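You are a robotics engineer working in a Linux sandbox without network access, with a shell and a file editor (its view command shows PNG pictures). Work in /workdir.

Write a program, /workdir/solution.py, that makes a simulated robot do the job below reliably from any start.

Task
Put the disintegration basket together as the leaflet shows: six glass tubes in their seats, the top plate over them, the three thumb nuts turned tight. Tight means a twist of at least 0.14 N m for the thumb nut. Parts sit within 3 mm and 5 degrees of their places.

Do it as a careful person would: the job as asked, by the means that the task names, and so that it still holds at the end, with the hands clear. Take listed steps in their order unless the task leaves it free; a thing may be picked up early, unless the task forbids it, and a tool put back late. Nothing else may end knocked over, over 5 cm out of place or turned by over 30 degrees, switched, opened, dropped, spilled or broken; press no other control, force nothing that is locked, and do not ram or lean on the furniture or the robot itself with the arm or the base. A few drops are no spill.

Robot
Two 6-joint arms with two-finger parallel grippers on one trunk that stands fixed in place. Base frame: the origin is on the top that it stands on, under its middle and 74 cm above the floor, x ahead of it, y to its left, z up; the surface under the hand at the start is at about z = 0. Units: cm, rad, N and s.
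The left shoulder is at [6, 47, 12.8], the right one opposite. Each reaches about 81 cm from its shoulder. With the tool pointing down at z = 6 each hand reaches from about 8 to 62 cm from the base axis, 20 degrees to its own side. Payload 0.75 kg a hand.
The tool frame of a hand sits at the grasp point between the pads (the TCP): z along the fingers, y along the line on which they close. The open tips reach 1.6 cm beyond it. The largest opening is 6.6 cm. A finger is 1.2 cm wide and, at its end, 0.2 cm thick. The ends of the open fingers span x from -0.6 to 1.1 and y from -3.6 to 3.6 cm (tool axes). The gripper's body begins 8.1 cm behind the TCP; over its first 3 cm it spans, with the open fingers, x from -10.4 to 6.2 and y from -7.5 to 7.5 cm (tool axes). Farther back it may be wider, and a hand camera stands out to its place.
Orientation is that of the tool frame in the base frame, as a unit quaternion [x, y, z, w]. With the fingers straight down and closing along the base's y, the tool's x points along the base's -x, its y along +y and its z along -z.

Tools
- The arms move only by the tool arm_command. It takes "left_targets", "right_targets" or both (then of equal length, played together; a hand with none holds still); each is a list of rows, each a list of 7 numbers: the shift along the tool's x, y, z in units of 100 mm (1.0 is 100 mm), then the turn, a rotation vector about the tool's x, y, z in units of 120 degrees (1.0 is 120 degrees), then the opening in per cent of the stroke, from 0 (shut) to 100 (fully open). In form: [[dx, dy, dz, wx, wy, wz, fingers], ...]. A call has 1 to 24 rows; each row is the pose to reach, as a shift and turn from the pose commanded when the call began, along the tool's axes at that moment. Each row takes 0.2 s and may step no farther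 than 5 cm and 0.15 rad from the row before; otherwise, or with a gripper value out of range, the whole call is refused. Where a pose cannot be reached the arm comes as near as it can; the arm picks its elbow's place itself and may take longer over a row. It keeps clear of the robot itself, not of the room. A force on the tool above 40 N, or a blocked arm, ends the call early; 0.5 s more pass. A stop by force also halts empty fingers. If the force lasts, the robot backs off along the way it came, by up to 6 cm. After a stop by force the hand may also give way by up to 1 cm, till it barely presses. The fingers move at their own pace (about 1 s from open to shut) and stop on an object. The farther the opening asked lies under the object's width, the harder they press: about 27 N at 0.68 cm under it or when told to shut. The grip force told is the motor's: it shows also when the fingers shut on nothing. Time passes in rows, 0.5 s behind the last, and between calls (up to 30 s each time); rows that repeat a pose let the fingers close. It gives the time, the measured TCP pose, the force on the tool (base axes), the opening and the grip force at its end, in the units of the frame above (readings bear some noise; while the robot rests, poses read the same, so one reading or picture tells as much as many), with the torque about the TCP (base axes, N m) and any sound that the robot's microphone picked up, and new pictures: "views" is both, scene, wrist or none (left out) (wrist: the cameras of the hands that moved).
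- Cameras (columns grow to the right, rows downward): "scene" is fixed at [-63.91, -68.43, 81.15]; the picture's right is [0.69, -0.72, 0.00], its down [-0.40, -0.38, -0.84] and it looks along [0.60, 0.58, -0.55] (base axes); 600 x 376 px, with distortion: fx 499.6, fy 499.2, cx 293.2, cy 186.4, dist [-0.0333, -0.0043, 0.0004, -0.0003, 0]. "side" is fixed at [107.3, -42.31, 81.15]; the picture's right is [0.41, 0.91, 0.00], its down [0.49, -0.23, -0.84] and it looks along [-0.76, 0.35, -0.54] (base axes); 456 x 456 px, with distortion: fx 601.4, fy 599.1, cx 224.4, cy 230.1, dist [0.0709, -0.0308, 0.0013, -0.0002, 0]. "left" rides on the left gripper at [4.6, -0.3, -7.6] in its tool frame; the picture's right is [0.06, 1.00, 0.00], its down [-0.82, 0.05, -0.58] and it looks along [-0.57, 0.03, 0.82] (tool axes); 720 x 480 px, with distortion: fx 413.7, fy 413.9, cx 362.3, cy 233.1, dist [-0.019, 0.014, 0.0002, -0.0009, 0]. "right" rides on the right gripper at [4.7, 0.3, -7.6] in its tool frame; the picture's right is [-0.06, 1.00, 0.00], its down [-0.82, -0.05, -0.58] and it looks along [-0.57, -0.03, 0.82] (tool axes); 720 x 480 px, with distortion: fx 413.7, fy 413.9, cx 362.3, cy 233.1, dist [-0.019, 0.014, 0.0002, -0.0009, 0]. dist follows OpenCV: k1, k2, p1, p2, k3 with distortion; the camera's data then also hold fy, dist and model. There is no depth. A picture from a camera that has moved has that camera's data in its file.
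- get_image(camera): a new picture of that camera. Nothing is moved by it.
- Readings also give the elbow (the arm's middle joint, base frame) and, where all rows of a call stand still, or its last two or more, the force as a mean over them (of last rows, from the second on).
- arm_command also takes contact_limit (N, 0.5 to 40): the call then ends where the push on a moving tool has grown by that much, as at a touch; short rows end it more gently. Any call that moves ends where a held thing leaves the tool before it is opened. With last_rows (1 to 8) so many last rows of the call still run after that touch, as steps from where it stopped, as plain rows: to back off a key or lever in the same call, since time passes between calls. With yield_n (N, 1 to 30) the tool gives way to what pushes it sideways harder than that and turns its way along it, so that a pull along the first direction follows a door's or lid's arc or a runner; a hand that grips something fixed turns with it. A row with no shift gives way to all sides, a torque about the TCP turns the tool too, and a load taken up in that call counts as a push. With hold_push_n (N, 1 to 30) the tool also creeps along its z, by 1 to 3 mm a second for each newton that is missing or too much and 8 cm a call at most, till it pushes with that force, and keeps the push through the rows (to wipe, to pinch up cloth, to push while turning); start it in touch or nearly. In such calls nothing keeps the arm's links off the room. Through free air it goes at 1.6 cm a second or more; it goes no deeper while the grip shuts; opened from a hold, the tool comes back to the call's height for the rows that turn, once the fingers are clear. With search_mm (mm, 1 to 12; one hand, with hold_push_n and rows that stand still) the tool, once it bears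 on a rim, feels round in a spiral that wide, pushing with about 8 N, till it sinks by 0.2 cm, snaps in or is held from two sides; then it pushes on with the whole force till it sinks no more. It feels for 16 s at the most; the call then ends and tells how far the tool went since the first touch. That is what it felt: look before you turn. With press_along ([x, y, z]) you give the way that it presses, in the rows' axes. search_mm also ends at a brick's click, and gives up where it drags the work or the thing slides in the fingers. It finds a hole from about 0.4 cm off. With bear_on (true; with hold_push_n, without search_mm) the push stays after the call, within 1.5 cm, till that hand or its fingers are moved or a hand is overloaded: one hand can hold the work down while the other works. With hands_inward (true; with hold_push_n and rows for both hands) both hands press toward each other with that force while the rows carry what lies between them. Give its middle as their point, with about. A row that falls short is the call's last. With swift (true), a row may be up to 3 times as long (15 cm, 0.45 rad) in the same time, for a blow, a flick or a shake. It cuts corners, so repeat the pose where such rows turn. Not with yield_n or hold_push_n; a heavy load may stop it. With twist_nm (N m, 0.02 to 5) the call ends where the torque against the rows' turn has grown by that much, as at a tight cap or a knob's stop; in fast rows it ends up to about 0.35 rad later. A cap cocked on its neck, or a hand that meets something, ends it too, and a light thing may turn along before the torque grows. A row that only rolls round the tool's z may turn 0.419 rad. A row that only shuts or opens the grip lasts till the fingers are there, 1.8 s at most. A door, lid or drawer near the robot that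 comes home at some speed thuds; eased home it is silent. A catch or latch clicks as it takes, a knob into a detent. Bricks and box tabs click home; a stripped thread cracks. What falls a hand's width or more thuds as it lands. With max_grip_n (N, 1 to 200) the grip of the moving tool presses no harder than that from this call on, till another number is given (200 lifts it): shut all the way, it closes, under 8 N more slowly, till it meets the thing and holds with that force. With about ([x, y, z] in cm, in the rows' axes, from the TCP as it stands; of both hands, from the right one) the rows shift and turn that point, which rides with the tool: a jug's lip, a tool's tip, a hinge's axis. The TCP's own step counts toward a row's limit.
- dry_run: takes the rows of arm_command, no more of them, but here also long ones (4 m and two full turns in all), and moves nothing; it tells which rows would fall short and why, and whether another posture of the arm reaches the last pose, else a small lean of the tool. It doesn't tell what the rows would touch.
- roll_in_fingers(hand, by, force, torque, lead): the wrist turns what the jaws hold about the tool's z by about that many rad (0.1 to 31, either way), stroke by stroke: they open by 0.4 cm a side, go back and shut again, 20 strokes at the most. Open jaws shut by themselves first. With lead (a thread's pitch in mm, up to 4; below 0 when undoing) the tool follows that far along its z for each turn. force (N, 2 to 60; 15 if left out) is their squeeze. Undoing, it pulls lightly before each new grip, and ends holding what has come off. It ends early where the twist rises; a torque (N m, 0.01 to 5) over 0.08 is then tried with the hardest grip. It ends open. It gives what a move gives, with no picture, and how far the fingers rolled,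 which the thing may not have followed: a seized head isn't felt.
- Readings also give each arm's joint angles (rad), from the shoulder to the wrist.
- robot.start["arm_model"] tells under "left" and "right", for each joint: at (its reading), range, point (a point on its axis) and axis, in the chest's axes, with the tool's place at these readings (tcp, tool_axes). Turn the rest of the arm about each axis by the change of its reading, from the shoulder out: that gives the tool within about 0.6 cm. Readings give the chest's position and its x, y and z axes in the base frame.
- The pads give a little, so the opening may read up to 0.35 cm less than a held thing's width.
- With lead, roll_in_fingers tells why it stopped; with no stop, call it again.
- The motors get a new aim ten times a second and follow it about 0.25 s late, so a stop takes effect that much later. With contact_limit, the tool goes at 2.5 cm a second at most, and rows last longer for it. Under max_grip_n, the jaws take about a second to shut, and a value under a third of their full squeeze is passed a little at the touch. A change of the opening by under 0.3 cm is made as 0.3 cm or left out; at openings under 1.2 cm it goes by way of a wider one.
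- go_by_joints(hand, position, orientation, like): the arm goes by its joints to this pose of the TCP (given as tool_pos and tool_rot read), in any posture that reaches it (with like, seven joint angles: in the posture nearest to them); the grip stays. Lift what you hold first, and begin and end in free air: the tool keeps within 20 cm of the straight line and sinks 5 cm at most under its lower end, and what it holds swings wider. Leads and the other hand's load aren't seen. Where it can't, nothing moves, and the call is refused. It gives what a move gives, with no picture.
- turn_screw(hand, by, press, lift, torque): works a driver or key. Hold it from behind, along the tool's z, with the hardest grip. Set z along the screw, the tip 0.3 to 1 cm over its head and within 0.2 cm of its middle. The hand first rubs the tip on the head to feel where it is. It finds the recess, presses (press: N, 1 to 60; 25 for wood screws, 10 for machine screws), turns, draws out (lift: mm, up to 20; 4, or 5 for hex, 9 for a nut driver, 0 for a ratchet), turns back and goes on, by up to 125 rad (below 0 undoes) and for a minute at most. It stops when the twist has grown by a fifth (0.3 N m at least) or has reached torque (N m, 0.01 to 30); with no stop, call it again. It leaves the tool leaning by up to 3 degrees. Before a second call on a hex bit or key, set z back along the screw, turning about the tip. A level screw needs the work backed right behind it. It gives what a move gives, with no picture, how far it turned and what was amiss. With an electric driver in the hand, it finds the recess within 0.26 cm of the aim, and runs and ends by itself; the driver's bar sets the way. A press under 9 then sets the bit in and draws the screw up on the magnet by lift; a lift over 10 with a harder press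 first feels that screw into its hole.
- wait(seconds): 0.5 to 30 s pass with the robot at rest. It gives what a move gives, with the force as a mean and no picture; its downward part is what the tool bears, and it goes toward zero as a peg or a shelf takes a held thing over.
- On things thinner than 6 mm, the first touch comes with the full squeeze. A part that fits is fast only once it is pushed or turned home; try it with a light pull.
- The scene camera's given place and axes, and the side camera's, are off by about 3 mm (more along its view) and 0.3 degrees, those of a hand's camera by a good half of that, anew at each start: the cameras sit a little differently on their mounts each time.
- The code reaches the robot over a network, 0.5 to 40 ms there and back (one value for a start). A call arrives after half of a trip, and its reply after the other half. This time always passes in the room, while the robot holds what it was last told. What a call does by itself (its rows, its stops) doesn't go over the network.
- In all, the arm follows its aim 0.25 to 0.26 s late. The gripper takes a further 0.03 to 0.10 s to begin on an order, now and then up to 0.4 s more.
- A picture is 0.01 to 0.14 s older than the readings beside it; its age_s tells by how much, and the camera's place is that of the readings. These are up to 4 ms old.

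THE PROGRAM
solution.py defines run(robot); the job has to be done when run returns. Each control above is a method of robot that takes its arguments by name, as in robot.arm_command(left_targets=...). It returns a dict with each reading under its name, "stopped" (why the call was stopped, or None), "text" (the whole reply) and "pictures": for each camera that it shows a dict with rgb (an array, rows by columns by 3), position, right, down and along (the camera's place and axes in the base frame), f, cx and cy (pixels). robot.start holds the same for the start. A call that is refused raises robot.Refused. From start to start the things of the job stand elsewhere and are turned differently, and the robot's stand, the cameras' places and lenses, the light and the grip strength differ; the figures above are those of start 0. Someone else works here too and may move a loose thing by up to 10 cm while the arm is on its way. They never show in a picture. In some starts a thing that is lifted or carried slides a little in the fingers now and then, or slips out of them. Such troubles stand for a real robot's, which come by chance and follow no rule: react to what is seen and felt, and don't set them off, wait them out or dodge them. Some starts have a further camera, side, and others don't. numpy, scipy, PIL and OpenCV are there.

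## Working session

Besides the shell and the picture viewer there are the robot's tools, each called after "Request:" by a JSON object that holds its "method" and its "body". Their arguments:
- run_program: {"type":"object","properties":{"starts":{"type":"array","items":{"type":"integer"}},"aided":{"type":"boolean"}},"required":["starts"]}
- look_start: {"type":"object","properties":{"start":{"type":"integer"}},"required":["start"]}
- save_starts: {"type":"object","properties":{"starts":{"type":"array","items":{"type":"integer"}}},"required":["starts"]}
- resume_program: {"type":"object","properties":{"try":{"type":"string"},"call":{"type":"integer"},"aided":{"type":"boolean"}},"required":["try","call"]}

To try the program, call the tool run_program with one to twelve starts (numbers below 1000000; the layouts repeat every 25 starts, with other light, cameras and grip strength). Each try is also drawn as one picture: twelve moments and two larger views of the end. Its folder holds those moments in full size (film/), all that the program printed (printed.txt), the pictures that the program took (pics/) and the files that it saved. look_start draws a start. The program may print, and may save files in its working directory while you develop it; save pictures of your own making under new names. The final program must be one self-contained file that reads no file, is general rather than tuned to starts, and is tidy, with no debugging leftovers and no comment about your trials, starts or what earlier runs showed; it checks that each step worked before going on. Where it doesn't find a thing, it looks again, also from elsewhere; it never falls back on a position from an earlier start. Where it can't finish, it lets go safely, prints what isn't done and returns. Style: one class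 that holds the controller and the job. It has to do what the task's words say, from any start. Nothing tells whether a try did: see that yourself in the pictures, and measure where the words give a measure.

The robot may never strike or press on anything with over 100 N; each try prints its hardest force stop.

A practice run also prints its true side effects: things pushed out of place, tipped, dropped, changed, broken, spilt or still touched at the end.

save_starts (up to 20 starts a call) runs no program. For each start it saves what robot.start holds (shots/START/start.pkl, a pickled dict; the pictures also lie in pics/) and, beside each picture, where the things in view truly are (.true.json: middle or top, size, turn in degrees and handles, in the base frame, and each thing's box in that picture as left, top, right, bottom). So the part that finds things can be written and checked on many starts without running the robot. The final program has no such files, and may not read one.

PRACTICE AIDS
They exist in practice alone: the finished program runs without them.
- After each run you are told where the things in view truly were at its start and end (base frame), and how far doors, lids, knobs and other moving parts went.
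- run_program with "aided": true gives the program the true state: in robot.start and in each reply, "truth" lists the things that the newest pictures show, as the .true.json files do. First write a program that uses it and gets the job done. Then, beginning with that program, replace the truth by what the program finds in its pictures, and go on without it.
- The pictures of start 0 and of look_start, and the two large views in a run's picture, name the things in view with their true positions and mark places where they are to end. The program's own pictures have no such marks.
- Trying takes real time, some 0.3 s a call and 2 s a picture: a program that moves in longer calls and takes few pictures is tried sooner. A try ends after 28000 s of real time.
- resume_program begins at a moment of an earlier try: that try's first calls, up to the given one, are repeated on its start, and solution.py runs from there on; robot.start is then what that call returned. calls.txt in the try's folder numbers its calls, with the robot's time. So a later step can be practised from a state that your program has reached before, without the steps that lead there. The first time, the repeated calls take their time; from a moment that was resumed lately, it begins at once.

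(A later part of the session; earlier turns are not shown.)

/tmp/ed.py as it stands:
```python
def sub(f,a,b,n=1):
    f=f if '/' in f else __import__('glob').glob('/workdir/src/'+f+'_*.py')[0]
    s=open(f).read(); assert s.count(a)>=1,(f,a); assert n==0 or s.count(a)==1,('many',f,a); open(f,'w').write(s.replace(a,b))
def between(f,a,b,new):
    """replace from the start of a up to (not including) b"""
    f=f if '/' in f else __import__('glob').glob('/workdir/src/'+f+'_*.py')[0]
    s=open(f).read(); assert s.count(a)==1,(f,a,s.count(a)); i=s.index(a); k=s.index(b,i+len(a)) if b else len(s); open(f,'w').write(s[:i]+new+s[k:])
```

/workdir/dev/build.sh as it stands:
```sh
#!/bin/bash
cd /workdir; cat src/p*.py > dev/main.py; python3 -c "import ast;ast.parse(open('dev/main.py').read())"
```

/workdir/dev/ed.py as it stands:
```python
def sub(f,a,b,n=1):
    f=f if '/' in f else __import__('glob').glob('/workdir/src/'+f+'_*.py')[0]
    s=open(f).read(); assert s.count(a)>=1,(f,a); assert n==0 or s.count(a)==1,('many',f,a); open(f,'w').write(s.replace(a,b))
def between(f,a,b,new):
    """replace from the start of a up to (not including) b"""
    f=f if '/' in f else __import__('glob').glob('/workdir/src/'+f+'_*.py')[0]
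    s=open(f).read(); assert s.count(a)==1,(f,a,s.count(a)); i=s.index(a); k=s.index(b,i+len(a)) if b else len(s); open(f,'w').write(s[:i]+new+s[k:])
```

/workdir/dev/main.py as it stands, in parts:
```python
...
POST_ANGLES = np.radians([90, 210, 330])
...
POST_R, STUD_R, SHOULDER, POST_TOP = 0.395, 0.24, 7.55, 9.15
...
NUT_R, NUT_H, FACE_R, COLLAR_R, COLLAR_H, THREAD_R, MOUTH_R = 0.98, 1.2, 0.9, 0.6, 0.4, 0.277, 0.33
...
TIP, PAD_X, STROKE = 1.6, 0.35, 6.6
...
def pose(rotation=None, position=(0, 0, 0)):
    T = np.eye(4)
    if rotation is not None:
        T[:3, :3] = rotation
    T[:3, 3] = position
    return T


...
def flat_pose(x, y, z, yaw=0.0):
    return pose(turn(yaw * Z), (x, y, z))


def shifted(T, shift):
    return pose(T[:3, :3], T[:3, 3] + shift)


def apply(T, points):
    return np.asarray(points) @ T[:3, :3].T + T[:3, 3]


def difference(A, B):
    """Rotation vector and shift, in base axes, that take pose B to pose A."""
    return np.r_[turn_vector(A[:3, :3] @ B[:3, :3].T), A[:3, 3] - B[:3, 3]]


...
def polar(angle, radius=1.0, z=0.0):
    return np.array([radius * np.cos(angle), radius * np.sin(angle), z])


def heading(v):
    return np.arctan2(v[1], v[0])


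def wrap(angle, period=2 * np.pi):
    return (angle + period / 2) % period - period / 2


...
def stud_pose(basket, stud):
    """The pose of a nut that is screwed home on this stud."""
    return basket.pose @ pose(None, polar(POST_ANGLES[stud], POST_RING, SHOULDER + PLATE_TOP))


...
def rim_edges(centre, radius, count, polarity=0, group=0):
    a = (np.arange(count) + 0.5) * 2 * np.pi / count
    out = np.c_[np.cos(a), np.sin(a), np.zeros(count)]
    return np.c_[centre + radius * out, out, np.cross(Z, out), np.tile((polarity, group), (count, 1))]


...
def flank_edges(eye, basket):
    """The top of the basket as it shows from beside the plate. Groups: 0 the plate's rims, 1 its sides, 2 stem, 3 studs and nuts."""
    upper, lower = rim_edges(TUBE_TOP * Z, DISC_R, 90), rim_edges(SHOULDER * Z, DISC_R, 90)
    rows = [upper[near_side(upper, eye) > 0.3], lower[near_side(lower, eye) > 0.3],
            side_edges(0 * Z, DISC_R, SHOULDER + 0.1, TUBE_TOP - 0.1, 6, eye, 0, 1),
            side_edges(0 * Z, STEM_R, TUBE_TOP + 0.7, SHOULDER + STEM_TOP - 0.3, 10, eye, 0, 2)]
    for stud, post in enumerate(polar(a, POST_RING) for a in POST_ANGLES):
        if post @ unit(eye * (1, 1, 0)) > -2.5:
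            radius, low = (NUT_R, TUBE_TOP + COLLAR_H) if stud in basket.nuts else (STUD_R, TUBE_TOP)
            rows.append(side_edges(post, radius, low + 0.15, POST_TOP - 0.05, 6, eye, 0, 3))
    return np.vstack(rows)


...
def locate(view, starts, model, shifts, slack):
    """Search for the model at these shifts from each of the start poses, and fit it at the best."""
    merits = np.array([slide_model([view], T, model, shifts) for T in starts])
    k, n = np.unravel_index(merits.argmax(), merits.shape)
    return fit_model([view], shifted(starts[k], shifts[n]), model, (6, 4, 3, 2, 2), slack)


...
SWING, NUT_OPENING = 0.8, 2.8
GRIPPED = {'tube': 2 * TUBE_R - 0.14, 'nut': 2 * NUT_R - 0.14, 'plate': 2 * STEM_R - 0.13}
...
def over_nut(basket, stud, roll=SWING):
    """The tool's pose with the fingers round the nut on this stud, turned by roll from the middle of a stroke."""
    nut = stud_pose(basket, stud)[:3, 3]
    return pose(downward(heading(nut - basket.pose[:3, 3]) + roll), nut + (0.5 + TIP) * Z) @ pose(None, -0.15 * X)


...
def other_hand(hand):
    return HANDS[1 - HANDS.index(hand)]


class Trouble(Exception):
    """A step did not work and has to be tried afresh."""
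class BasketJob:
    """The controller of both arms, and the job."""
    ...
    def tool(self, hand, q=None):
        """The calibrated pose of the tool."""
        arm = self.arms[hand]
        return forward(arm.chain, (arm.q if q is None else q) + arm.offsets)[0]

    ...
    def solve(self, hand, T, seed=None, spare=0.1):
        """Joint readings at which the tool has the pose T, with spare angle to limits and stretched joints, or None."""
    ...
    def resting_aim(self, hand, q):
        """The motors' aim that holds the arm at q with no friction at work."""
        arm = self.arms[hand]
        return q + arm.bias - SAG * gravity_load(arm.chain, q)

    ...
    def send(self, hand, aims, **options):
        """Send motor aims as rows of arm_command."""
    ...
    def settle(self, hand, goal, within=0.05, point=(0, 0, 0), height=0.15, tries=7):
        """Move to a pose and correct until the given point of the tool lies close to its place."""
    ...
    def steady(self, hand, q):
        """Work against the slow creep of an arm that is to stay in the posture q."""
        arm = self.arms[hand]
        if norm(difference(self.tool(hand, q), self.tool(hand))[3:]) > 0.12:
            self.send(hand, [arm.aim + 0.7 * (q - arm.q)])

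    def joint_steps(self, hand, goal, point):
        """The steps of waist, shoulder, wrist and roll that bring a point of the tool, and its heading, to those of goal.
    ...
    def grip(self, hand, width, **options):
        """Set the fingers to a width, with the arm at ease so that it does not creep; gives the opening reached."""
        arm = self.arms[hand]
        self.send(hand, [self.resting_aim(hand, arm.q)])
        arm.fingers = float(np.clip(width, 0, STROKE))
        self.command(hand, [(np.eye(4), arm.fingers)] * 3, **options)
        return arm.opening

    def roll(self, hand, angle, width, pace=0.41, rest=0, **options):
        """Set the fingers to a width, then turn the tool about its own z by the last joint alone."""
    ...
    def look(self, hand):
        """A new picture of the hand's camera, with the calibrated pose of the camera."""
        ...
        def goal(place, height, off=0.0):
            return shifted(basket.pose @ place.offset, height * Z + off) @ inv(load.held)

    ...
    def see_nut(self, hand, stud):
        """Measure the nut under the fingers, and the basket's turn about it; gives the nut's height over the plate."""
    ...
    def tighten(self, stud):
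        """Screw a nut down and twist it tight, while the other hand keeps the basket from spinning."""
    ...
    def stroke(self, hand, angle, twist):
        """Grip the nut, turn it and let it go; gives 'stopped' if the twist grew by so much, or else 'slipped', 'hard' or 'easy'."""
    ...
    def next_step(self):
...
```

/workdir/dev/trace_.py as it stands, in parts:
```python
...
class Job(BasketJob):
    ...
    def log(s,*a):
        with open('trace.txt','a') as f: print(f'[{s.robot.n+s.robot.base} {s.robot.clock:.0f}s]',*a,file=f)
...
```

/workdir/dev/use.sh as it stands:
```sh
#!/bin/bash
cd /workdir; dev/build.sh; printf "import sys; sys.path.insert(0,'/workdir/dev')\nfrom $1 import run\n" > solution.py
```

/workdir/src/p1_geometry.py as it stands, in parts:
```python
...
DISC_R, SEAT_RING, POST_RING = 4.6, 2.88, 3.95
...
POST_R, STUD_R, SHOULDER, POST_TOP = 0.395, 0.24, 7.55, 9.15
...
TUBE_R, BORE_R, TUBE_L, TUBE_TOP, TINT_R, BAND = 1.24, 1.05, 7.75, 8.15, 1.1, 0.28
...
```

View /workdir/v/a.png

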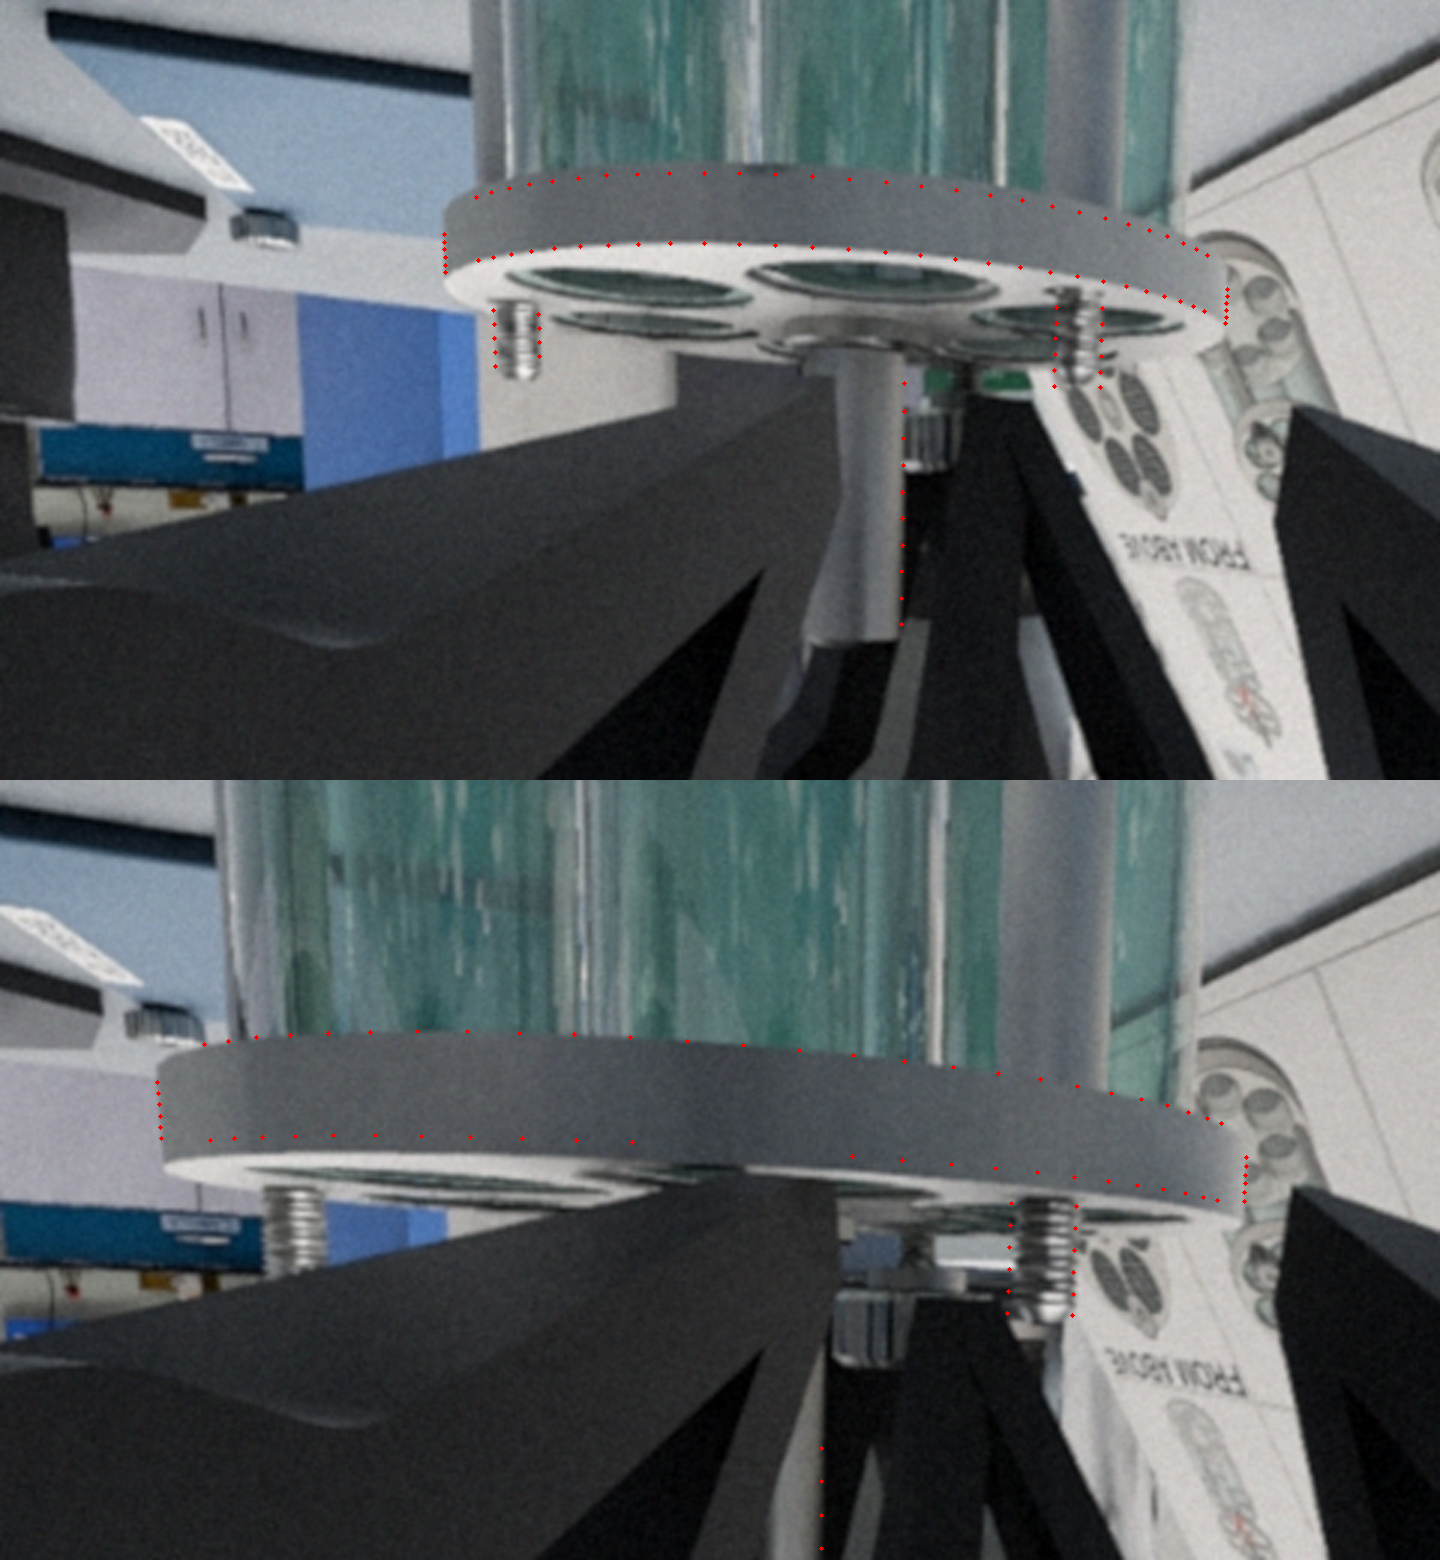

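```bash
cd /workdir/dev; sed -n 1,60p ../src/p1_geometry.py; python3 - <<'E'
from ed import *
sub('p3',"upper, lower = rim_edges(TUBE_TOP * Z, DISC_R, 90), rim_edges(SHOULDER * Z, DISC_R, 90)","upper, lower = rim_edges((TUBE_TOP + 0.05) * Z, DISC_R, 90), rim_edges((SHOULDER - 0.05) * Z, DISC_R, 90)")
E
./build.sh; python3 d48.py 043_start12 490 496 500
```

```text
"""Assemble a disintegration basket: six glass tubes, the top plate, three thumb nuts.

The arms' readings are off by several degrees, so the program first calibrates each arm on
pictures of the basket frame. Every part is then located with a hand camera by fitting its known
shape to the picture's edges, measured again in the fingers, and checked once it is in place.
Lengths are in cm, angles in rad; poses are 4 x 4 matrices in the base frame.
"""
import itertools
from contextlib import suppress
from types import SimpleNamespace as Record

import cv2
import numpy as np
from numpy.linalg import inv, norm
from scipy.optimize import least_squares
from scipy.spatial.transform import Rotation

HANDS = ('left', 'right')
X, Y, Z = np.eye(3)

# The parts. Frame and top plate share their pattern; z counts from a part's underside.
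DISC_R, SEAT_RING, POST_RING = 4.6, 2.88, 3.95
SEAT_ANGLES = np.radians(np.arange(0, 360, 60))
POST_ANGLES = np.radians([90, 210, 330])
FRAME_TOP, SEAT_EDGE, SEAT_FLOOR, SEAT_R = 1.18, 1.06, 0.4, 1.26
POST_R, STUD_R, SHOULDER, POST_TOP = 0.395, 0.24, 7.55, 9.15
PLATE_TOP, HOLE_R, EYE_R, STEM_R, STEM_TOP = 0.6, 1.285, 0.28, 0.595, 4.66
TUBE_R, BORE_R, TUBE_L, TUBE_TOP, TINT_R, BAND = 1.24, 1.05, 7.75, 8.15, 1.1, 0.28
NUT_R, NUT_H, FACE_R, COLLAR_R, COLLAR_H, THREAD_R, MOUTH_R = 0.98, 1.2, 0.9, 0.6, 0.4, 0.277, 0.33
PLATE_HOLDER, TUBE_HOLDER, BOARD_TOP = (19.0, 12.8), (17.0, 12.0), 0.8
PEGS, PEG_R, PEG_TOP = np.array([(x, y, 0) for x in (-5.8, 0, 5.8) for y in (-2.15, 3.45)]), 0.9, 2.0

# The arms' servos, per joint: half the friction dead band, and the sag per N m of gravity load.
DEAD_BAND = np.array([3.0, 13.0, 4.5, 2.0, 2.5, 2.5]) * 1e-3
SAG = np.array([0.0, 2.7, 2.5, 15.0, 5.0, 0.0]) * 1e-3
JOINTS = [0, 1, 3, 4, 5, 6]
SHOULDER_JOINT = np.arange(6) == 1
TIP, PAD_X, STROKE = 1.6, 0.35, 6.6


# ---------------------------------------------------------------------------------- geometry

def pose(rotation=None, position=(0, 0, 0)):
    T = np.eye(4)
    if rotation is not None:
        T[:3, :3] = rotation
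    T[:3, 3] = position
    return T


def turn(vector):
    return cv2.Rodrigues(np.asarray(vector, float))[0]


def turn_vector(rotation):
    return Rotation.from_matrix(rotation).as_rotvec()


def nudge(step):
    """The pose of a small motion given as rotation vector and shift."""
490 best 0.449999999999999 -0.159999999999999 0.5199999999999991 0.5675001838367231 by along ['0.40', '0.42', '0.39', '0.42', '0.42', '0.44', '0.46', '0.48', '0.50', '0.54', '0.51', '0.57', '0.54', '0.53', '0.51', '0.51', '0.48']
   score 0.94/100 {0: 0.98, 1: 0.92, 2: 1.0, 3: 0.82} shift at stud [ 0.44 -0.12  0.51] turn [-0.71  0.08 -0.65] 0.62s
   score 0.91/100 {0: 0.98, 1: 0.92, 2: 0.9, 3: 0.73} shift at stud [ 0.45 -0.12  0.52] turn [-0.95 -0.04 -0.71] 0.64s
496 best 0.599999999999999 -0.15999999999999906 0.5199999999999991 0.5329309668673636 by along ['0.32', '0.36', '0.37', '0.37', '0.38', '0.43', '0.41', '0.43', '0.45', '0.50', '0.48', '0.53', '0.53', '0.49', '0.51', '0.47', '0.50']
   score 0.90/101 {0: 0.98, 1: 0.67, 2: 1.0, 3: 0.78} shift at stud [ 0.42 -0.19  0.53] turn [-0.78  0.07  0.8 ] 0.49s
   score 0.92/101 {0: 0.96, 1: 0.83, 2: 1.0, 3: 0.83} shift at stud [ 0.44 -0.1   0.54] turn [-0.93 -0.14 -0.42] 0.51s
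500 best 0.4499999999999991 -0.07999999999999896 0.4399999999999993 0.42783921153497784 by along ['0.19', '0.20', '0.22', '0.19', '0.23', '0.26', '0.30', '0.33', '0.34', '0.35', '0.42', '0.43', '0.33', '0.40', '0.43', '0.37', '0.31']
   score 0.92/75 {0: 1.0, 1: 1.0, 2: 0.67, 3: 0.67} shift at stud [ 0.48 -0.1   0.41] turn [-0.65  0.2  -0.64] 0.45s
   score 0.92/75 {0: 1.0, 1: 1.0, 2: 0.67, 3: 0.67} shift at stud [ 0.49 -0.1   0.41] turn [-0.91  0.07 -0.71] 0.47s
```

```bash
cd /workdir; grep -n -B1 -A12 "def over_nut\|def stud_pose\|^SWING\|def wrap\|def heading\|def downward" src/*.py | cut -d- -f3- | head -120; grep -n "steady" src/*.py; grep -n -A16 "def look" src/p6*.py
```

```text
src/p1_geometry.py:94:def heading(v):
    return np.arctan2(v[1], v[0])


src/p1_geometry.py:98:def wrap(angle, period=2 * np.pi):
    return (angle + period / 2) % period - period / 2


def nearest_rotation(matrix):
    u, _, v = np.linalg.svd(matrix)
    return u @ v


def align(a, b):
    """The least rotation that takes direction a to direction b."""
    axis = np.cross(a, b)
    if norm(axis) < 1e-9:


src/p1_geometry.py:119:def downward(yaw, pitch=0.0):
    """Tool axes with the fingers down and the camera facing yaw; pitch swings the fingers back."""
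    return turn(yaw * Z) @ np.diag([-1.0, 1.0, -1.0]) @ turn(pitch * Y)


# -------------------------------------------------------------------------------- kinematics

def make_chain(model, chest):
    axes = unit(np.array(model['axis'], float)[JOINTS])
    tool = pose(nearest_rotation(np.array(model['tool_axes']).T), np.add(model['tcp'], chest))
    points = np.array(model['point'])[JOINTS] + chest
    return Record(axes=axes, points=points, tool=tool, at=np.array(model['at'])[JOINTS],
                  limits=np.array(model['range'])[JOINTS], wrist=apply(inv(tool), points[4]),


src/p2_space.py:94:def stud_pose(basket, stud):
    """The pose of a nut that is screwed home on this stud."""
    return basket.pose @ pose(None, polar(POST_ANGLES[stud], POST_RING, SHOULDER + PLATE_TOP))


def part_solids(part):
    T = part.pose
    if part.kind == 'tube':
        return [cylinder(T, TUBE_R, 0, TUBE_L)]
    if part.kind == 'nut':
        return [cylinder(T, NUT_R, 0, NUT_H)]
    if part.kind == 'plate':
        return [cylinder(T, DISC_R, 0, PLATE_TOP), cylinder(T, STEM_R, 0, STEM_TOP)]

ALL_ROUND = np.radians(np.arange(0, 360, 15))
src/p4z_grips.py:7:SWING, NUT_OPENING = 0.8, 2.8
GRIPPED = {'tube': 2 * TUBE_R - 0.14, 'nut': 2 * NUT_R - 0.14, 'plate': 2 * STEM_R - 0.13}


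def upright_grips(top, depth, yaws, openings, across=PAD_X, pitch=0.0):
    """Grips along the axis of a round thing, or pitched against it, with the fingertips at this depth under its top."""
    tools = [top @ pose(downward(yaw, pitch), (0.5 - depth) * Z) @ pose(None, (-across, 0, 0.5 - TIP)) for yaw in yaws]
    return [Record(pose=tool, back=-(depth + 2.2) * tool[:3, 2], opening=opening, cost=0.3 * (openings[0] - opening))
            for tool in tools for opening in openings]


src/p4z_grips.py:18:def over_nut(basket, stud, roll=SWING):
    """The tool's pose with the fingers round the nut on this stud, turned by roll from the middle of a stroke."""
    nut = stud_pose(basket, stud)[:3, 3]
    return pose(downward(heading(nut - basket.pose[:3, 3]) + roll), nut + (0.5 + TIP) * Z) @ pose(None, -0.15 * X)


def slanting_grips(part, axis, up, centres, insets, openings, width, rolls=(0, 0.3, -0.3)):
    """Grips across a level axis of the part, with which it can be put down so that its direction up points upward."""
    T, floor = part.pose, (PART_SKIN[part.kind] @ up).min()
    way, hand = T[:3, :3] @ axis, hand_points(openings[0])
    level = unit(np.cross(Z, way))
    grips = []
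    for tilt, roll, side, centre, inset in itertools.product(np.radians(np.arange(-58, 63, 7)), rolls, (1, -1), centres, insets):
src/p5_control.py:191:    def steady(self, hand, q):
src/p8_job.py:243:            self.steady(other_hand(hand), fork)
3:    def look(self, hand):
4-        """A new picture of the hand's camera, with the calibrated pose of the camera."""
5-        arm = self.arms[hand]
6-        view = make_view(self.robot.get_image(camera=hand)['pictures'][hand])
7-        q = inverse(arm.chain, view.pose @ inv(arm.given_mount), arm.q)
8-        if q is not None:
9-            arm.q = q
10-        view.hand, view.q, view.opening = hand, arm.q.copy(), arm.opening
11-        return self.place_view(view)
12-
13-    def place_view(self, view):
14-        view.mount = self.mount(view.hand)
15-        view.tool = self.tool(view.hand, view.q)
16-        view.pose = view.tool @ view.mount
17-        return view
18-
19-    def viewpoint(self, hand, target, distance, yaw, pitch=0.0, angle=0.42):
```

```bash
cd /workdir/dev; python3 - <<'E'
from ed import *
between('p5',"    def steady(self, hand, q):","    def joint_steps(",'''    def steady(self, hand, goal):
        """Work against the slow creep of an arm that is to stay at a pose."""
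        arm = self.arms[hand]
        q = self.solve(hand, goal, arm.q, 0.0)
        if q is not None and norm(difference(goal, self.tool(hand))[3:]) > 0.12:
            self.send(hand, [arm.aim + 0.7 * (q - arm.q)])

''')
between('p8',"    def make_fork(self, stud, plan):","    def tighten(",'''    def see_stud(self, helper, stud):
        """Where the helping hand's own camera finds a stud from beside the plate, or None."""
        basket, view = self.basket, self.look(helper)
        way, span = polar(heading(view.tool[:3, 2])), np.arange(-1.2, 1.21, 0.08)
        shifts = np.array(list(itertools.product(span[::2], span, span[2:-2]))) @ (way, np.cross(Z, way), Z)
        fit = locate(view, [basket.pose], lambda eye: flank_edges(eye, basket), shifts, (0.02, 0.02, 0.05, 0.5, 0.5, 0.5))
        return stud_pose(fit, stud)[:3, 3] if fit.score > 0.72 else None

    def make_fork(self, stud, plan):
        """Put the helping fingers round the second stud, higher if they push the basket along; gives their pose."""
        basket, helper, fork = self.basket, other_hand(plan.hand), plan.fork
        planned = stud_pose(Record(pose=plan.place), plan.second)[:3, 3]
        for _ in range(3):
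            before = stud_pose(basket, plan.second)
            for back in (2.8, 0, 0):
                if (seen := self.see_stud(helper, plan.second)) is not None:
                    fork = shifted(plan.fork, seen - planned)
                self.settle(helper, fork @ pose(None, -back * Z), 0.2, (0, 0, TIP))
            self.see_nut(plan.hand, stud)
            pushed = (stud_pose(basket, plan.second) - before)[:3, 3]
            if norm(pushed) < 0.45:
                self.grip(helper, 2 * (NUT_R if plan.second in basket.nuts else STUD_R) + 0.25)
                return fork
            fork = shifted(fork, pushed + 0.25 * Z)
        raise Trouble('the helping fingers do not get round the stud')

''')
between('p8',"        felt = 'slipped' if abs(arm.opening","    def next_step(",'''        felt = 'slipped' if abs(arm.opening - GRIPPED['nut']) > 0.25 else 'hard' if arm.twist > 0.125 else 'easy'
        unwound = min(1.2 * arm.twist, 0.25) * (felt == 'hard')
        if unwound:
            self.roll(hand, -unwound, 0)
        self.roll(hand, unwound - angle, NUT_OPENING)
        return felt

    def screw(self, hand, stud, second, fork):
        """Turn the nut until it is down and has stopped the hand by its twist, twice if the fingers keep their hold.

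        The fingers draw the basket along, so they keep their place till the nut has to be in the middle of the pads.
        The last strokes are short, and lie where the fork's push on the nut goes squarely into a pad.
        """
        basket, arm = self.basket, self.arms[hand]
        height, hard, stops = self.see_nut(hand, stud), 0, 0
        first, way = Record(pose=basket.pose), polar(heading(fork[:3, 2]))
        square = wrap(POST_ANGLES[stud] - POST_ANGLES[second]) / -4
        for _ in range(30):
            drift = (stud_pose(basket, second) - stud_pose(first, second))[:3, 3]
            if stops == 2 or hard > 10 or abs(drift @ way) > 2.5 or abs(np.cross(drift, way)[2]) > 1.3:
                break
            self.steady(other_hand(hand), shifted(fork, drift @ way * way))
            firm = hard or height < 0.16
            start = over_nut(first, stud, min(square + 0.65, SWING) if firm else SWING)
            nut = apply(inv(start), stud_pose(basket, stud)[:3, 3])[:2]
            on_pads = np.clip(nut, (0.15 if hard else -0.25, -0.25), (0.4, 0.25))
            self.settle(hand, start @ flat_pose(*(nut - on_pads), 0), 0.12, (0, 0, TIP), 0.12)
            self.send(hand, [self.resting_aim(hand, arm.q)])
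            for _ in range(3):
                felt = self.stroke(hand, 0.9 if firm else 2 * SWING, np.clip(0.23 - 0.015 * hard, 0.17, 0.2))
                if felt != 'easy':
                    break
            if stops and felt == 'slipped':
                break
            height = self.see_nut(hand, stud)
            hard, stops = hard + (felt != 'easy'), stops + (felt == 'stopped' and height < 0.25)
        if not stops:
            raise Trouble('a nut does not come tight')

''')
E
./build.sh; python3 - <<'E'
import sys; sys.path.insert(0,'/workdir/dev')
from main import *
b=Record(pose=flat_pose(20,0,0,0.3))
for stud in range(3):
  for second in range(3):
    if second!=stud:
        n,p=stud_pose(b,stud)[:3,3],stud_pose(b,second)[:3,3]
        print(stud,second,wrap(heading(n-p)-heading(n-b.pose[:3,3])), wrap(POST_ANGLES[stud] - POST_ANGLES[second]) / -4)
E
```

```text
0 1 -0.5235987755982991 0.5235987755982989
0 2 0.5235987755982983 -0.5235987755982989
1 0 0.5235987755982991 -0.5235987755982989
1 2 -0.5235987755982987 0.5235987755982987
2 0 -0.5235987755982987 0.5235987755982989
2 1 0.5235987755982991 -0.5235987755982987
```

```bash
cd /workdir/dev; python3 - <<'E'
from ed import *
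sub('p8',"POST_ANGLES[second]) / -4","POST_ANGLES[second]) / 4")
between('p8',"        arm = self.arms[hand]\n        try:\n            self.roll(hand, angle, 0, 0.27","    def screw(",'''        arm = self.arms[hand]
        try:
            self.roll(hand, angle, 0, 0.27, 2, twist_nm=twist)
            felt = 'slipped' if abs(arm.opening - GRIPPED['nut']) > 0.25 else 'hard' if arm.twist > 0.125 else 'easy'
            unwound = min(1.2 * arm.twist, 0.25) * (felt == 'hard')
            if unwound:
                self.roll(hand, -unwound, 0)
        except Trouble as stop:
            self.grip(hand, NUT_OPENING)
            if 'torque' not in str(stop) and 'left the tool' not in str(stop):
                raise
            return 'stopped' if 'torque' in str(stop) else 'slipped'
        self.roll(hand, unwound - angle, NUT_OPENING)
        return felt

''')
E
cat >> trace_.py <<'E'
def _stud(s,h,k):
    r=BasketJob.see_stud(s,h,k); v=s.tool(h); w=polar(heading(v[:3,2])); d=None if r is None else r-stud_pose(s.basket,k)[:3,3]
    s.log('  see stud',h,None if r is None else np.array([d@w,d@np.cross(Z,w),d[2]])); return r
Job.see_stud=_stud
def _steady(s,h,goal):
    BasketJob.steady(s,h,goal); s.log('  fork off',(inv(goal)@s.tool(h))[:3,3],'at',goal[:3,3])
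Job.steady=_steady
E
./use.sh e30; cat e30.py ck.txt
```

```text
from trace_ import *
def run(robot): go(robot,most=2,ck=open('/workdir/dev/ck.txt').read().strip())
/workdir/runs/042_start12/ck_449.pkl
```

Request:
{"method": "resume_program", "body": {"try": "runs/042_start12", "call": 449, "aided": true}}

```text
start 12: the program ran to its end; ended at 1578 s after 717 calls; force stops 0; side effects: none; picture: runs/044_start12/film.png
truly, at the start (base frame, cm): basket frame middle [14.7, -4.6, 4.6], turned -72.0 degrees; basket tube middle [9.1, 25.3, 3.9], turned 177.0 degrees; basket tube middle [8.3, 17.0, 1.3], turned 94.0 degrees; basket tube middle [23.8, 7.6, 3.9], turned 75.0 degrees; basket tube middle [14.3, 20.4, 4.7], turned -43.0 degrees; basket tube middle [23.6, 18.5, 4.7], turned -90.0 degrees; basket tube middle [18.8, 32.7, 1.2], turned 0.0 degrees; basket top plate middle [12.6, -28.9, 3.1], turned 127.0 degrees; thumb nut middle [17.6, -39.9, 1.4], turned 121.0 degrees; thumb nut middle [23.4, -28.0, 1.4], turned 55.0 degrees; thumb nut middle [26.8, -36.8, 1.4], turned 174.0 degrees; basket leaflet middle [47.9, -12.6, 13.3], turned -71.0 degrees; top plate holder middle [20.6, -31.3, 0.4], turned -72.0 degrees; basket tube holder middle [20.0, 18.5, 1.0], turned -90.0 degrees
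truly, at the end (base frame, cm): basket frame middle [18.7, 3.0, 4.6], turned -128.0 degrees; basket tube middle [17.6, 5.7, 4.3], turned -177.0 degrees; basket tube middle [20.4, 5.2, 4.3], turned 125.0 degrees; basket tube middle [19.7, 0.3, 4.3], turned 11.0 degrees; basket tube middle [15.8, 3.4, 4.3], turned 128.0 degrees; basket tube middle [16.9, 0.7, 4.3], turned 123.0 degrees; basket tube middle [21.5, 2.6, 4.3], turned -126.0 degrees; basket top plate middle [18.7, 3.0, 9.8], turned 112.0 degrees; thumb nut middle [21.8, 0.5, 8.8], turned 178.0 degrees; thumb nut middle [15.0, 1.5, 8.8], turned -18.0 degrees; thumb nut middle [19.2, 6.9, 8.8], turned -32.0 degrees; top plate holder middle [20.6, -31.3, 0.4], turned -72.0 degrees; basket tube holder middle [20.0, 18.5, 1.0], turned -90.0 degrees; basket leaflet middle [47.9, -12.6, 13.3], turned -71.0 degrees
Looking again: the nut is not where it was
The basket is put together.
END (6, True, {0, 1, 2}, {0, 1, 2}) troubles 1 calls 717 sim 1578 real 2127 cpu 35
```

```bash
cd /workdir; grep -v "  grip\|  see basket\|  held" runs/044_start12/trace.txt | cut -c1-170 | head -150
```

```text
[449 0s] STEP 13 [0, 1, 2, 3, 4, 5] True {1} set() cpu 0
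[449 0s]  tighten
[449 0s]  shift_basket
[462 567s]   press lag [-0.06 -0.03  0.01] F [ -4.4 -11.    0.3]
[479 599s]   nut height 0.53 yaw 117 (([22.2, -3.0, 9.3], 156.0, 0), [([18.9, -0.8, 4.6], -4.0)])
[481 600s]   nut height 0.55 yaw 117 (([22.2, -3.0, 9.3], 156.0, 0), [([18.9, -0.8, 4.6], -4.0)])
[485 607s]   see stud left [ 0.42 -0.18  0.53]
[491 612s]   see stud left [ 0.41 -0.17  0.49]
[493 614s]   see stud left [ 0.36 -0.19  0.42]
[495 615s]   nut height 0.52 yaw 117 (([22.2, -3.0, 9.3], 156.0, 0), [([18.9, -0.8, 4.6], -4.0)])
[498 617s]   nut height 0.52 yaw 117 (([22.2, -3.0, 9.3], 156.0, 0), [([18.9, -0.8, 4.6], -4.0)])
[499 618s]   fork off [-0.26 -0.09  0.04] at [17.92  3.47 10.25]
[509 634s]   nut height 0.47 yaw 117 (([22.2, -3.0, 9.2], -117.0, 0), [([18.9, -0.8, 4.6], -3.0)])
[510 635s]   fork off [-0.17  0.02  0.01] at [17.9   3.49 10.25]
[520 650s]   nut height 0.41 yaw 117 (([22.2, -2.9, 9.2], -29.0, 0), [([18.9, -0.8, 4.6], -3.0)])
[521 651s]   fork off [-0.15 -0.06  0.04] at [17.88  3.51 10.25]
[531 667s]   nut height 0.34 yaw 117 (([22.3, -2.9, 9.1], 58.0, 0), [([19.0, -0.8, 4.6], -3.0)])
[531 667s]   fork off [-0.1  -0.03 -0.04] at [17.92  3.47 10.25]
[541 682s]   nut height 0.25 yaw 117 (([22.3, -2.9, 9.0], 144.0, 0), [([19.0, -0.8, 4.6], -2.0)])
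[542 683s]   fork off [-0.12 -0.02 -0.03] at [17.92  3.47 10.25]
[551 698s]   nut height 0.21 yaw 117 (([22.3, -3.0, 9.0], -130.0, 0), [([19.0, -0.8, 4.6], -3.0)])
[551 698s]   fork off [ 0.   -0.   -0.09] at [17.95  3.43 10.25]
[559 713s]   nut height 0.16 yaw 117 (([22.4, -2.9, 8.9], -43.0, 0), [([19.1, -0.8, 4.6], -2.0)])
[560 714s]   fork off [ 0.03  0.01 -0.16] at [17.97  3.4  10.25]
[568 727s]   nut height 0.09 yaw 117 (([22.3, -3.0, 8.9], 45.0, 0), [([19.0, -0.8, 4.6], -3.0)])
[569 728s]   fork off [-0.03  0.01 -0.12] at [17.98  3.4  10.25]
[578 742s]   nut height 0.08 yaw 117 (([22.4, -3.0, 8.8], -111.0, 0), [([19.1, -0.9, 4.6], -3.0)])
[578 742s]   fork off [-0.03 -0.   -0.06] at [17.99  3.38 10.25]
[587 756s]   stroke stopped ask 0.200 angle 0.9 twist -0.100 open 1.82 stopped in row 5 (right hand): the torque grew by the amount asked; th
[588 756s]   nut height 0.02 yaw 113 (([22.1, -3.1, 8.8], 116.0, 0), [([19.0, -0.7, 4.6], -7.0)])
[589 757s]   fork off [ 0.08  0.2  -0.06] at [18.    3.37 10.25]
[596 766s]   stroke stopped ask 0.200 angle 0.9 twist -0.070 open 1.82 stopped in row 4 (right hand): the torque grew by the amount asked; th
[597 766s]   nut height 0.00 yaw 109 (([21.8, -2.9, 8.8], 99.0, 0), [([18.8, -0.3, 4.6], -11.0)])
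[617 803s] STEP 14 [0, 1, 2, 3, 4, 5] True {1} {1} cpu 9
[619 805s]  take nut z [ 0.  0. -1.] o 3.4 c -1.6
[621 806s]   relocate FAILED nut [ 26.64 -36.42   0.95]
[621 806s] TROUBLE the nut is not where it was ['next_nut:1989', 'put_nut_on:1996', 'take:1706', 'reach_for:1692', 'relocate:1624']
[621 806s]  recover
[622 809s] survey
[671 874s]   found 8 [('b', 18.3, 0.5, 4.6, 1.0), ('n', 19.4, -29.4, 1.4, 0.47999998927116394), ('n', 17.0, -39.8, 1.4, 0.33000001311302185)]
[671 874s] STEP 15 [0, 1, 2, 3, 4, 5] True {1} {1} cpu 15
[673 876s]  take nut z [ 0.  0. -1.] o 3.4 c -1.8
[675 878s]   see nut [ 19.56 -29.19   0.97] d [ 0.    0.01  0.01 -0.01] 0.98/52 err [-0.34  0.41  0.17] t0
[683 885s]  mate
[698 900s]   SUNK 0.56/0.55 calls 10 off [-0.03 -0.09] F [-1.7 -6.   2. ]
[703 906s] STEP 16 [0, 1, 2, 3, 4, 5] True {0, 1} {1} cpu 16
[703 906s]  tighten
[703 906s]  shift_basket
[721 936s]   press lag [-0.18 -0.02 -0.01] F [-0.6 -4.9 -8.9]
[739 969s]   nut height 0.38 yaw -129 (([22.1, -2.5, 9.3], -108.0, 0), [([19.1, 0.0, 4.6], 111.0)])
[743 972s]   nut height 0.36 yaw -129 (([22.1, -2.5, 9.3], -108.0, 0), [([19.1, 0.0, 4.6], 111.0)])
[749 981s]   see stud left [ 0.34 -0.18  0.37]
[753 984s]   see stud left [ 0.45 -0.18  0.32]
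[757 988s]   see stud left None
[760 990s]   nut height 0.36 yaw -129 (([22.1, -2.5, 9.3], -108.0, 0), [([19.1, 0.0, 4.6], 111.0)])
[763 992s]   nut height 0.36 yaw -129 (([22.1, -2.5, 9.3], -108.0, 0), [([19.1, 0.0, 4.6], 111.0)])
[764 993s]   fork off [ 0.1  -0.08 -0.07] at [18.58  4.22 10.31]
[772 1007s]   nut height 0.30 yaw -129 (([22.2, -2.4, 9.2], -20.0, 0), [([19.1, 0.1, 4.6], 111.0)])
[772 1007s]   fork off [-0.07 -0.07  0.01] at [18.54  4.25 10.31]
[782 1023s]   nut height 0.24 yaw -129 (([22.2, -2.5, 9.2], 66.0, 0), [([19.1, 0.0, 4.6], 110.0)])
[783 1024s]   fork off [-0.11 -0.07  0.  ] at [18.58  4.22 10.31]
[793 1040s]   nut height 0.16 yaw -131 (([22.2, -2.6, 9.1], 150.0, 0), [([19.2, 0.0, 4.6], 109.0)])
[794 1041s]   fork off [ 0.09  0.05 -0.2 ] at [18.69  4.09 10.31]
[803 1056s]   nut height 0.14 yaw -129 (([22.2, -2.5, 9.1], -3.0, 0), [([19.2, 0.0, 4.6], 110.0)])
[804 1056s]   fork off [-0.21  0.03 -0.07] at [18.65  4.14 10.31]
[812 1070s]   nut height 0.11 yaw -129 (([22.2, -2.6, 9.0], -157.0, 0), [([19.2, 0.0, 4.6], 110.0)])
[813 1071s]   fork off [-0.13  0.01 -0.06] at [18.65  4.13 10.31]
[822 1085s]   nut height 0.07 yaw -129 (([22.2, -2.6, 9.0], 50.0, 0), [([19.2, 0.0, 4.6], 109.0)])
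[822 1085s]   fork off [-0.09 -0.01  0.  ] at [18.65  4.14 10.31]
[830 1097s]   nut height 0.04 yaw -131 (([22.2, -2.6, 9.0], -101.0, 0), [([19.2, 0.0, 4.6], 109.0)])
[830 1097s]   fork off [-0.   -0.02 -0.04] at [18.7   4.08 10.31]
[840 1112s]   nut height 0.00 yaw -129 (([22.2, -2.6, 8.9], 106.0, 0), [([19.2, 0.0, 4.6], 109.0)])
[840 1112s]   fork off [ 0.05 -0.01  0.03] at [18.66  4.12 10.31]
[848 1124s]   nut height -0.02 yaw -129 (([22.2, -2.6, 8.9], -48.0, 0), [([19.2, -0.1, 4.6], 109.0)])
[848 1124s]   fork off [ 0.06 -0.02  0.03] at [18.66  4.12 10.31]
[856 1137s]   nut height -0.08 yaw -129 (([22.2, -2.6, 8.9], 158.0, 0), [([19.2, -0.1, 4.6], 109.0)])
[856 1137s]   fork off [ 0.09 -0.01  0.02] at [18.67  4.11 10.31]
[865 1151s]   nut height -0.09 yaw -131 (([22.2, -2.7, 8.8], 5.0, 0), [([19.2, -0.1, 4.6], 109.0)])
[866 1152s]   fork off [ 0.29  0.19 -0.06] at [18.74  4.03 10.31]
[874 1166s]   stroke hard ask 0.200 angle 0.9 twist 0.130 open 1.86 
[875 1166s]   nut height -0.12 yaw -133 (([22.0, -2.6, 8.8], -144.0, 0), [([19.2, 0.2, 4.6], 106.0)])
[876 1167s]   fork off [-0.18  0.12  0.11] at [18.68  4.1  10.31]
[881 1172s]   stroke stopped ask 0.200 angle 0.9 twist -0.090 open 1.82 stopped in row 4 (right hand): the torque grew by the amount asked; th
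[882 1172s]   nut height -0.13 yaw -133 (([21.7, -2.5, 8.8], -154.0, 0), [([18.8, 0.2, 4.6], 107.0)])
[883 1173s]   fork off [-0.25  0.25  0.34] at [18.49  4.32 10.31]
[892 1183s]   stroke stopped ask 0.200 angle 0.9 twist -0.120 open 1.82 stopped in row 4 (right hand): the torque grew by the amount asked; th
[893 1183s]   nut height -0.13 yaw -141 (([21.1, -1.9, 8.8], -166.0, 0), [([18.6, 1.2, 4.6], 98.0)])
[913 1221s] STEP 17 [0, 1, 2, 3, 4, 5] True {0, 1} {0, 1} cpu 24
[915 1223s]  take nut z [-0.21 -0.12 -0.97] o 3.4 c -1.8
[917 1225s]   see nut [ 17.53 -39.66   1.07] d [ 0.    0.01  0.   -0.01] 0.92/52 err [-0.07  0.24  0.27] t0
[931 1238s]  mate
[943 1254s]   SUNK 0.51/0.55 calls 8 off [-0.21 -0.35] F [-1.2 -6.4  4.6]
[948 1259s] STEP 18 [0, 1, 2, 3, 4, 5] True {0, 1, 2} {0, 1} cpu 26
[948 1259s]  tighten
[948 1259s]  shift_basket
[967 1291s]   press lag [ 0.09 -0.09  0.04] F [ 1.5 -7.5 -3.1]
[984 1322s]   nut height 0.34 yaw 4 (([22.4, -0.1, 9.3], -117.0, 0), [([18.9, 1.7, 4.6], -117.0)])
[988 1325s]   nut height 0.32 yaw 4 (([22.4, -0.1, 9.3], -117.0, 0), [([18.9, 1.7, 4.6], -117.0)])
[992 1333s]   see stud left [ 0.62 -0.03  0.45]
[995 1335s]   see stud left [ 0.58 -0.12  0.38]
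[999 1339s]   see stud left [0.51 0.15 0.31]
[1005 1344s]   nut height 0.32 yaw 4 (([22.4, -0.1, 9.3], -117.0, 0), [([18.9, 1.7, 4.6], -117.0)])
[1008 1346s]   nut height 0.30 yaw 4 (([22.5, 0.0, 9.3], -118.0, 0), [([19.0, 1.8, 4.6], -118.0)])
[1009 1347s]   fork off [-0.18  0.09  0.01] at [17.74  6.08 10.33]
[1019 1362s]   nut height 0.24 yaw 2 (([22.6, 0.0, 9.2], -34.0, 0), [([19.1, 1.9, 4.6], -118.0)])
[1020 1363s]   fork off [-0.24  0.15 -0.03] at [17.75  6.06 10.33]
[1029 1378s]   nut height 0.19 yaw 2 (([22.6, 0.1, 9.2], 53.0, 0), [([19.1, 1.9, 4.6], -118.0)])
[1030 1379s]   fork off [-0.03  0.02 -0.06] at [17.76  6.06 10.33]
[1041 1395s]   nut height 0.14 yaw 2 (([22.6, 0.0, 9.1], 140.0, 0), [([19.2, 1.9, 4.6], -118.0)])
[1041 1395s]   fork off [-0.09  0.01 -0.05] at [17.76  6.04 10.33]
[1050 1409s]   nut height 0.09 yaw 2 (([22.6, 0.0, 9.1], -13.0, 0), [([19.1, 1.9, 4.6], -118.0)])
[1051 1410s]   fork off [-0.16  0.   -0.  ] at [17.75  6.06 10.33]
[1061 1425s]   nut height 0.04 yaw 2 (([22.6, 0.0, 9.0], -168.0, 0), [([19.2, 1.9, 4.6], -118.0)])
[1061 1425s]   fork off [-0.09  0.04 -0.06] at [17.76  6.06 10.33]
[1070 1438s]   nut height 0.03 yaw 2 (([22.6, -0.1, 9.0], 39.0, 0), [([19.1, 1.8, 4.6], -119.0)])
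[1071 1439s]   fork off [-0.1   0.03 -0.06] at [17.79  6.01 10.33]
[1079 1451s]   nut height -0.02 yaw 0 (([22.5, -0.2, 9.0], -113.0, 0), [([19.1, 1.8, 4.6], -120.0)])
[1080 1452s]   fork off [ 0.12  0.02 -0.06] at [17.81  5.98 10.33]
[1090 1467s]   nut height -0.01 yaw 2 (([22.5, 0.0, 8.9], 96.0, 0), [([19.1, 1.9, 4.6], -119.0)])
[1091 1468s]   fork off [ 0.14 -0.01  0.09] at [17.74  6.07 10.33]
[1101 1482s]   nut height -0.06 yaw 2 (([22.6, 0.0, 8.9], -59.0, 0), [([19.1, 1.8, 4.6], -118.0)])
[1102 1482s]   fork off [ 0.12 -0.01  0.05] at [17.76  6.06 10.33]
[1110 1495s]   nut height -0.09 yaw 2 (([22.5, -0.1, 8.9], 148.0, 0), [([19.1, 1.8, 4.6], -119.0)])
[1110 1495s]   fork off [ 0.08 -0.01  0.05] at [17.76  6.05 10.33]
[1119 1508s]   nut height -0.11 yaw 2 (([22.5, -0.1, 8.8], -6.0, 0), [([19.1, 1.8, 4.6], -119.0)])
[1119 1508s]   fork off [ 0.04 -0.02  0.03] at [17.78  6.02 10.33]
[1127 1521s]   nut height -0.15 yaw -2 (([22.1, -0.2, 8.8], -149.0, 0), [([18.8, 2.0, 4.6], -123.0)])
[1128 1522s]   fork off [-0.04  0.13  0.16] at [17.71  6.13 10.33]
[1134 1529s]   stroke stopped ask 0.200 angle 0.9 twist -0.150 open 1.82 stopped in row 6 (right hand): the torque grew by the amount asked; th
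[1135 1529s]   nut height 0.00 yaw 0 (([22.0, 0.3, 8.8], -167.0, 0), [([18.6, 2.2, 4.6], -119.0)])
[1136 1530s]   fork off [-0.11  0.05  0.45] at [17.41  6.57 10.33]
[1145 1541s]   stroke stopped ask 0.200 angle 0.9 twist -0.160 open 1.82 stopped in row 4 (right hand): the torque grew by the amount asked; th
[1146 1541s]   nut height -0.18 yaw -2 (([21.7, 0.4, 8.8], -176.0, 0), [([18.3, 2.4, 4.6], -122.0)])
```

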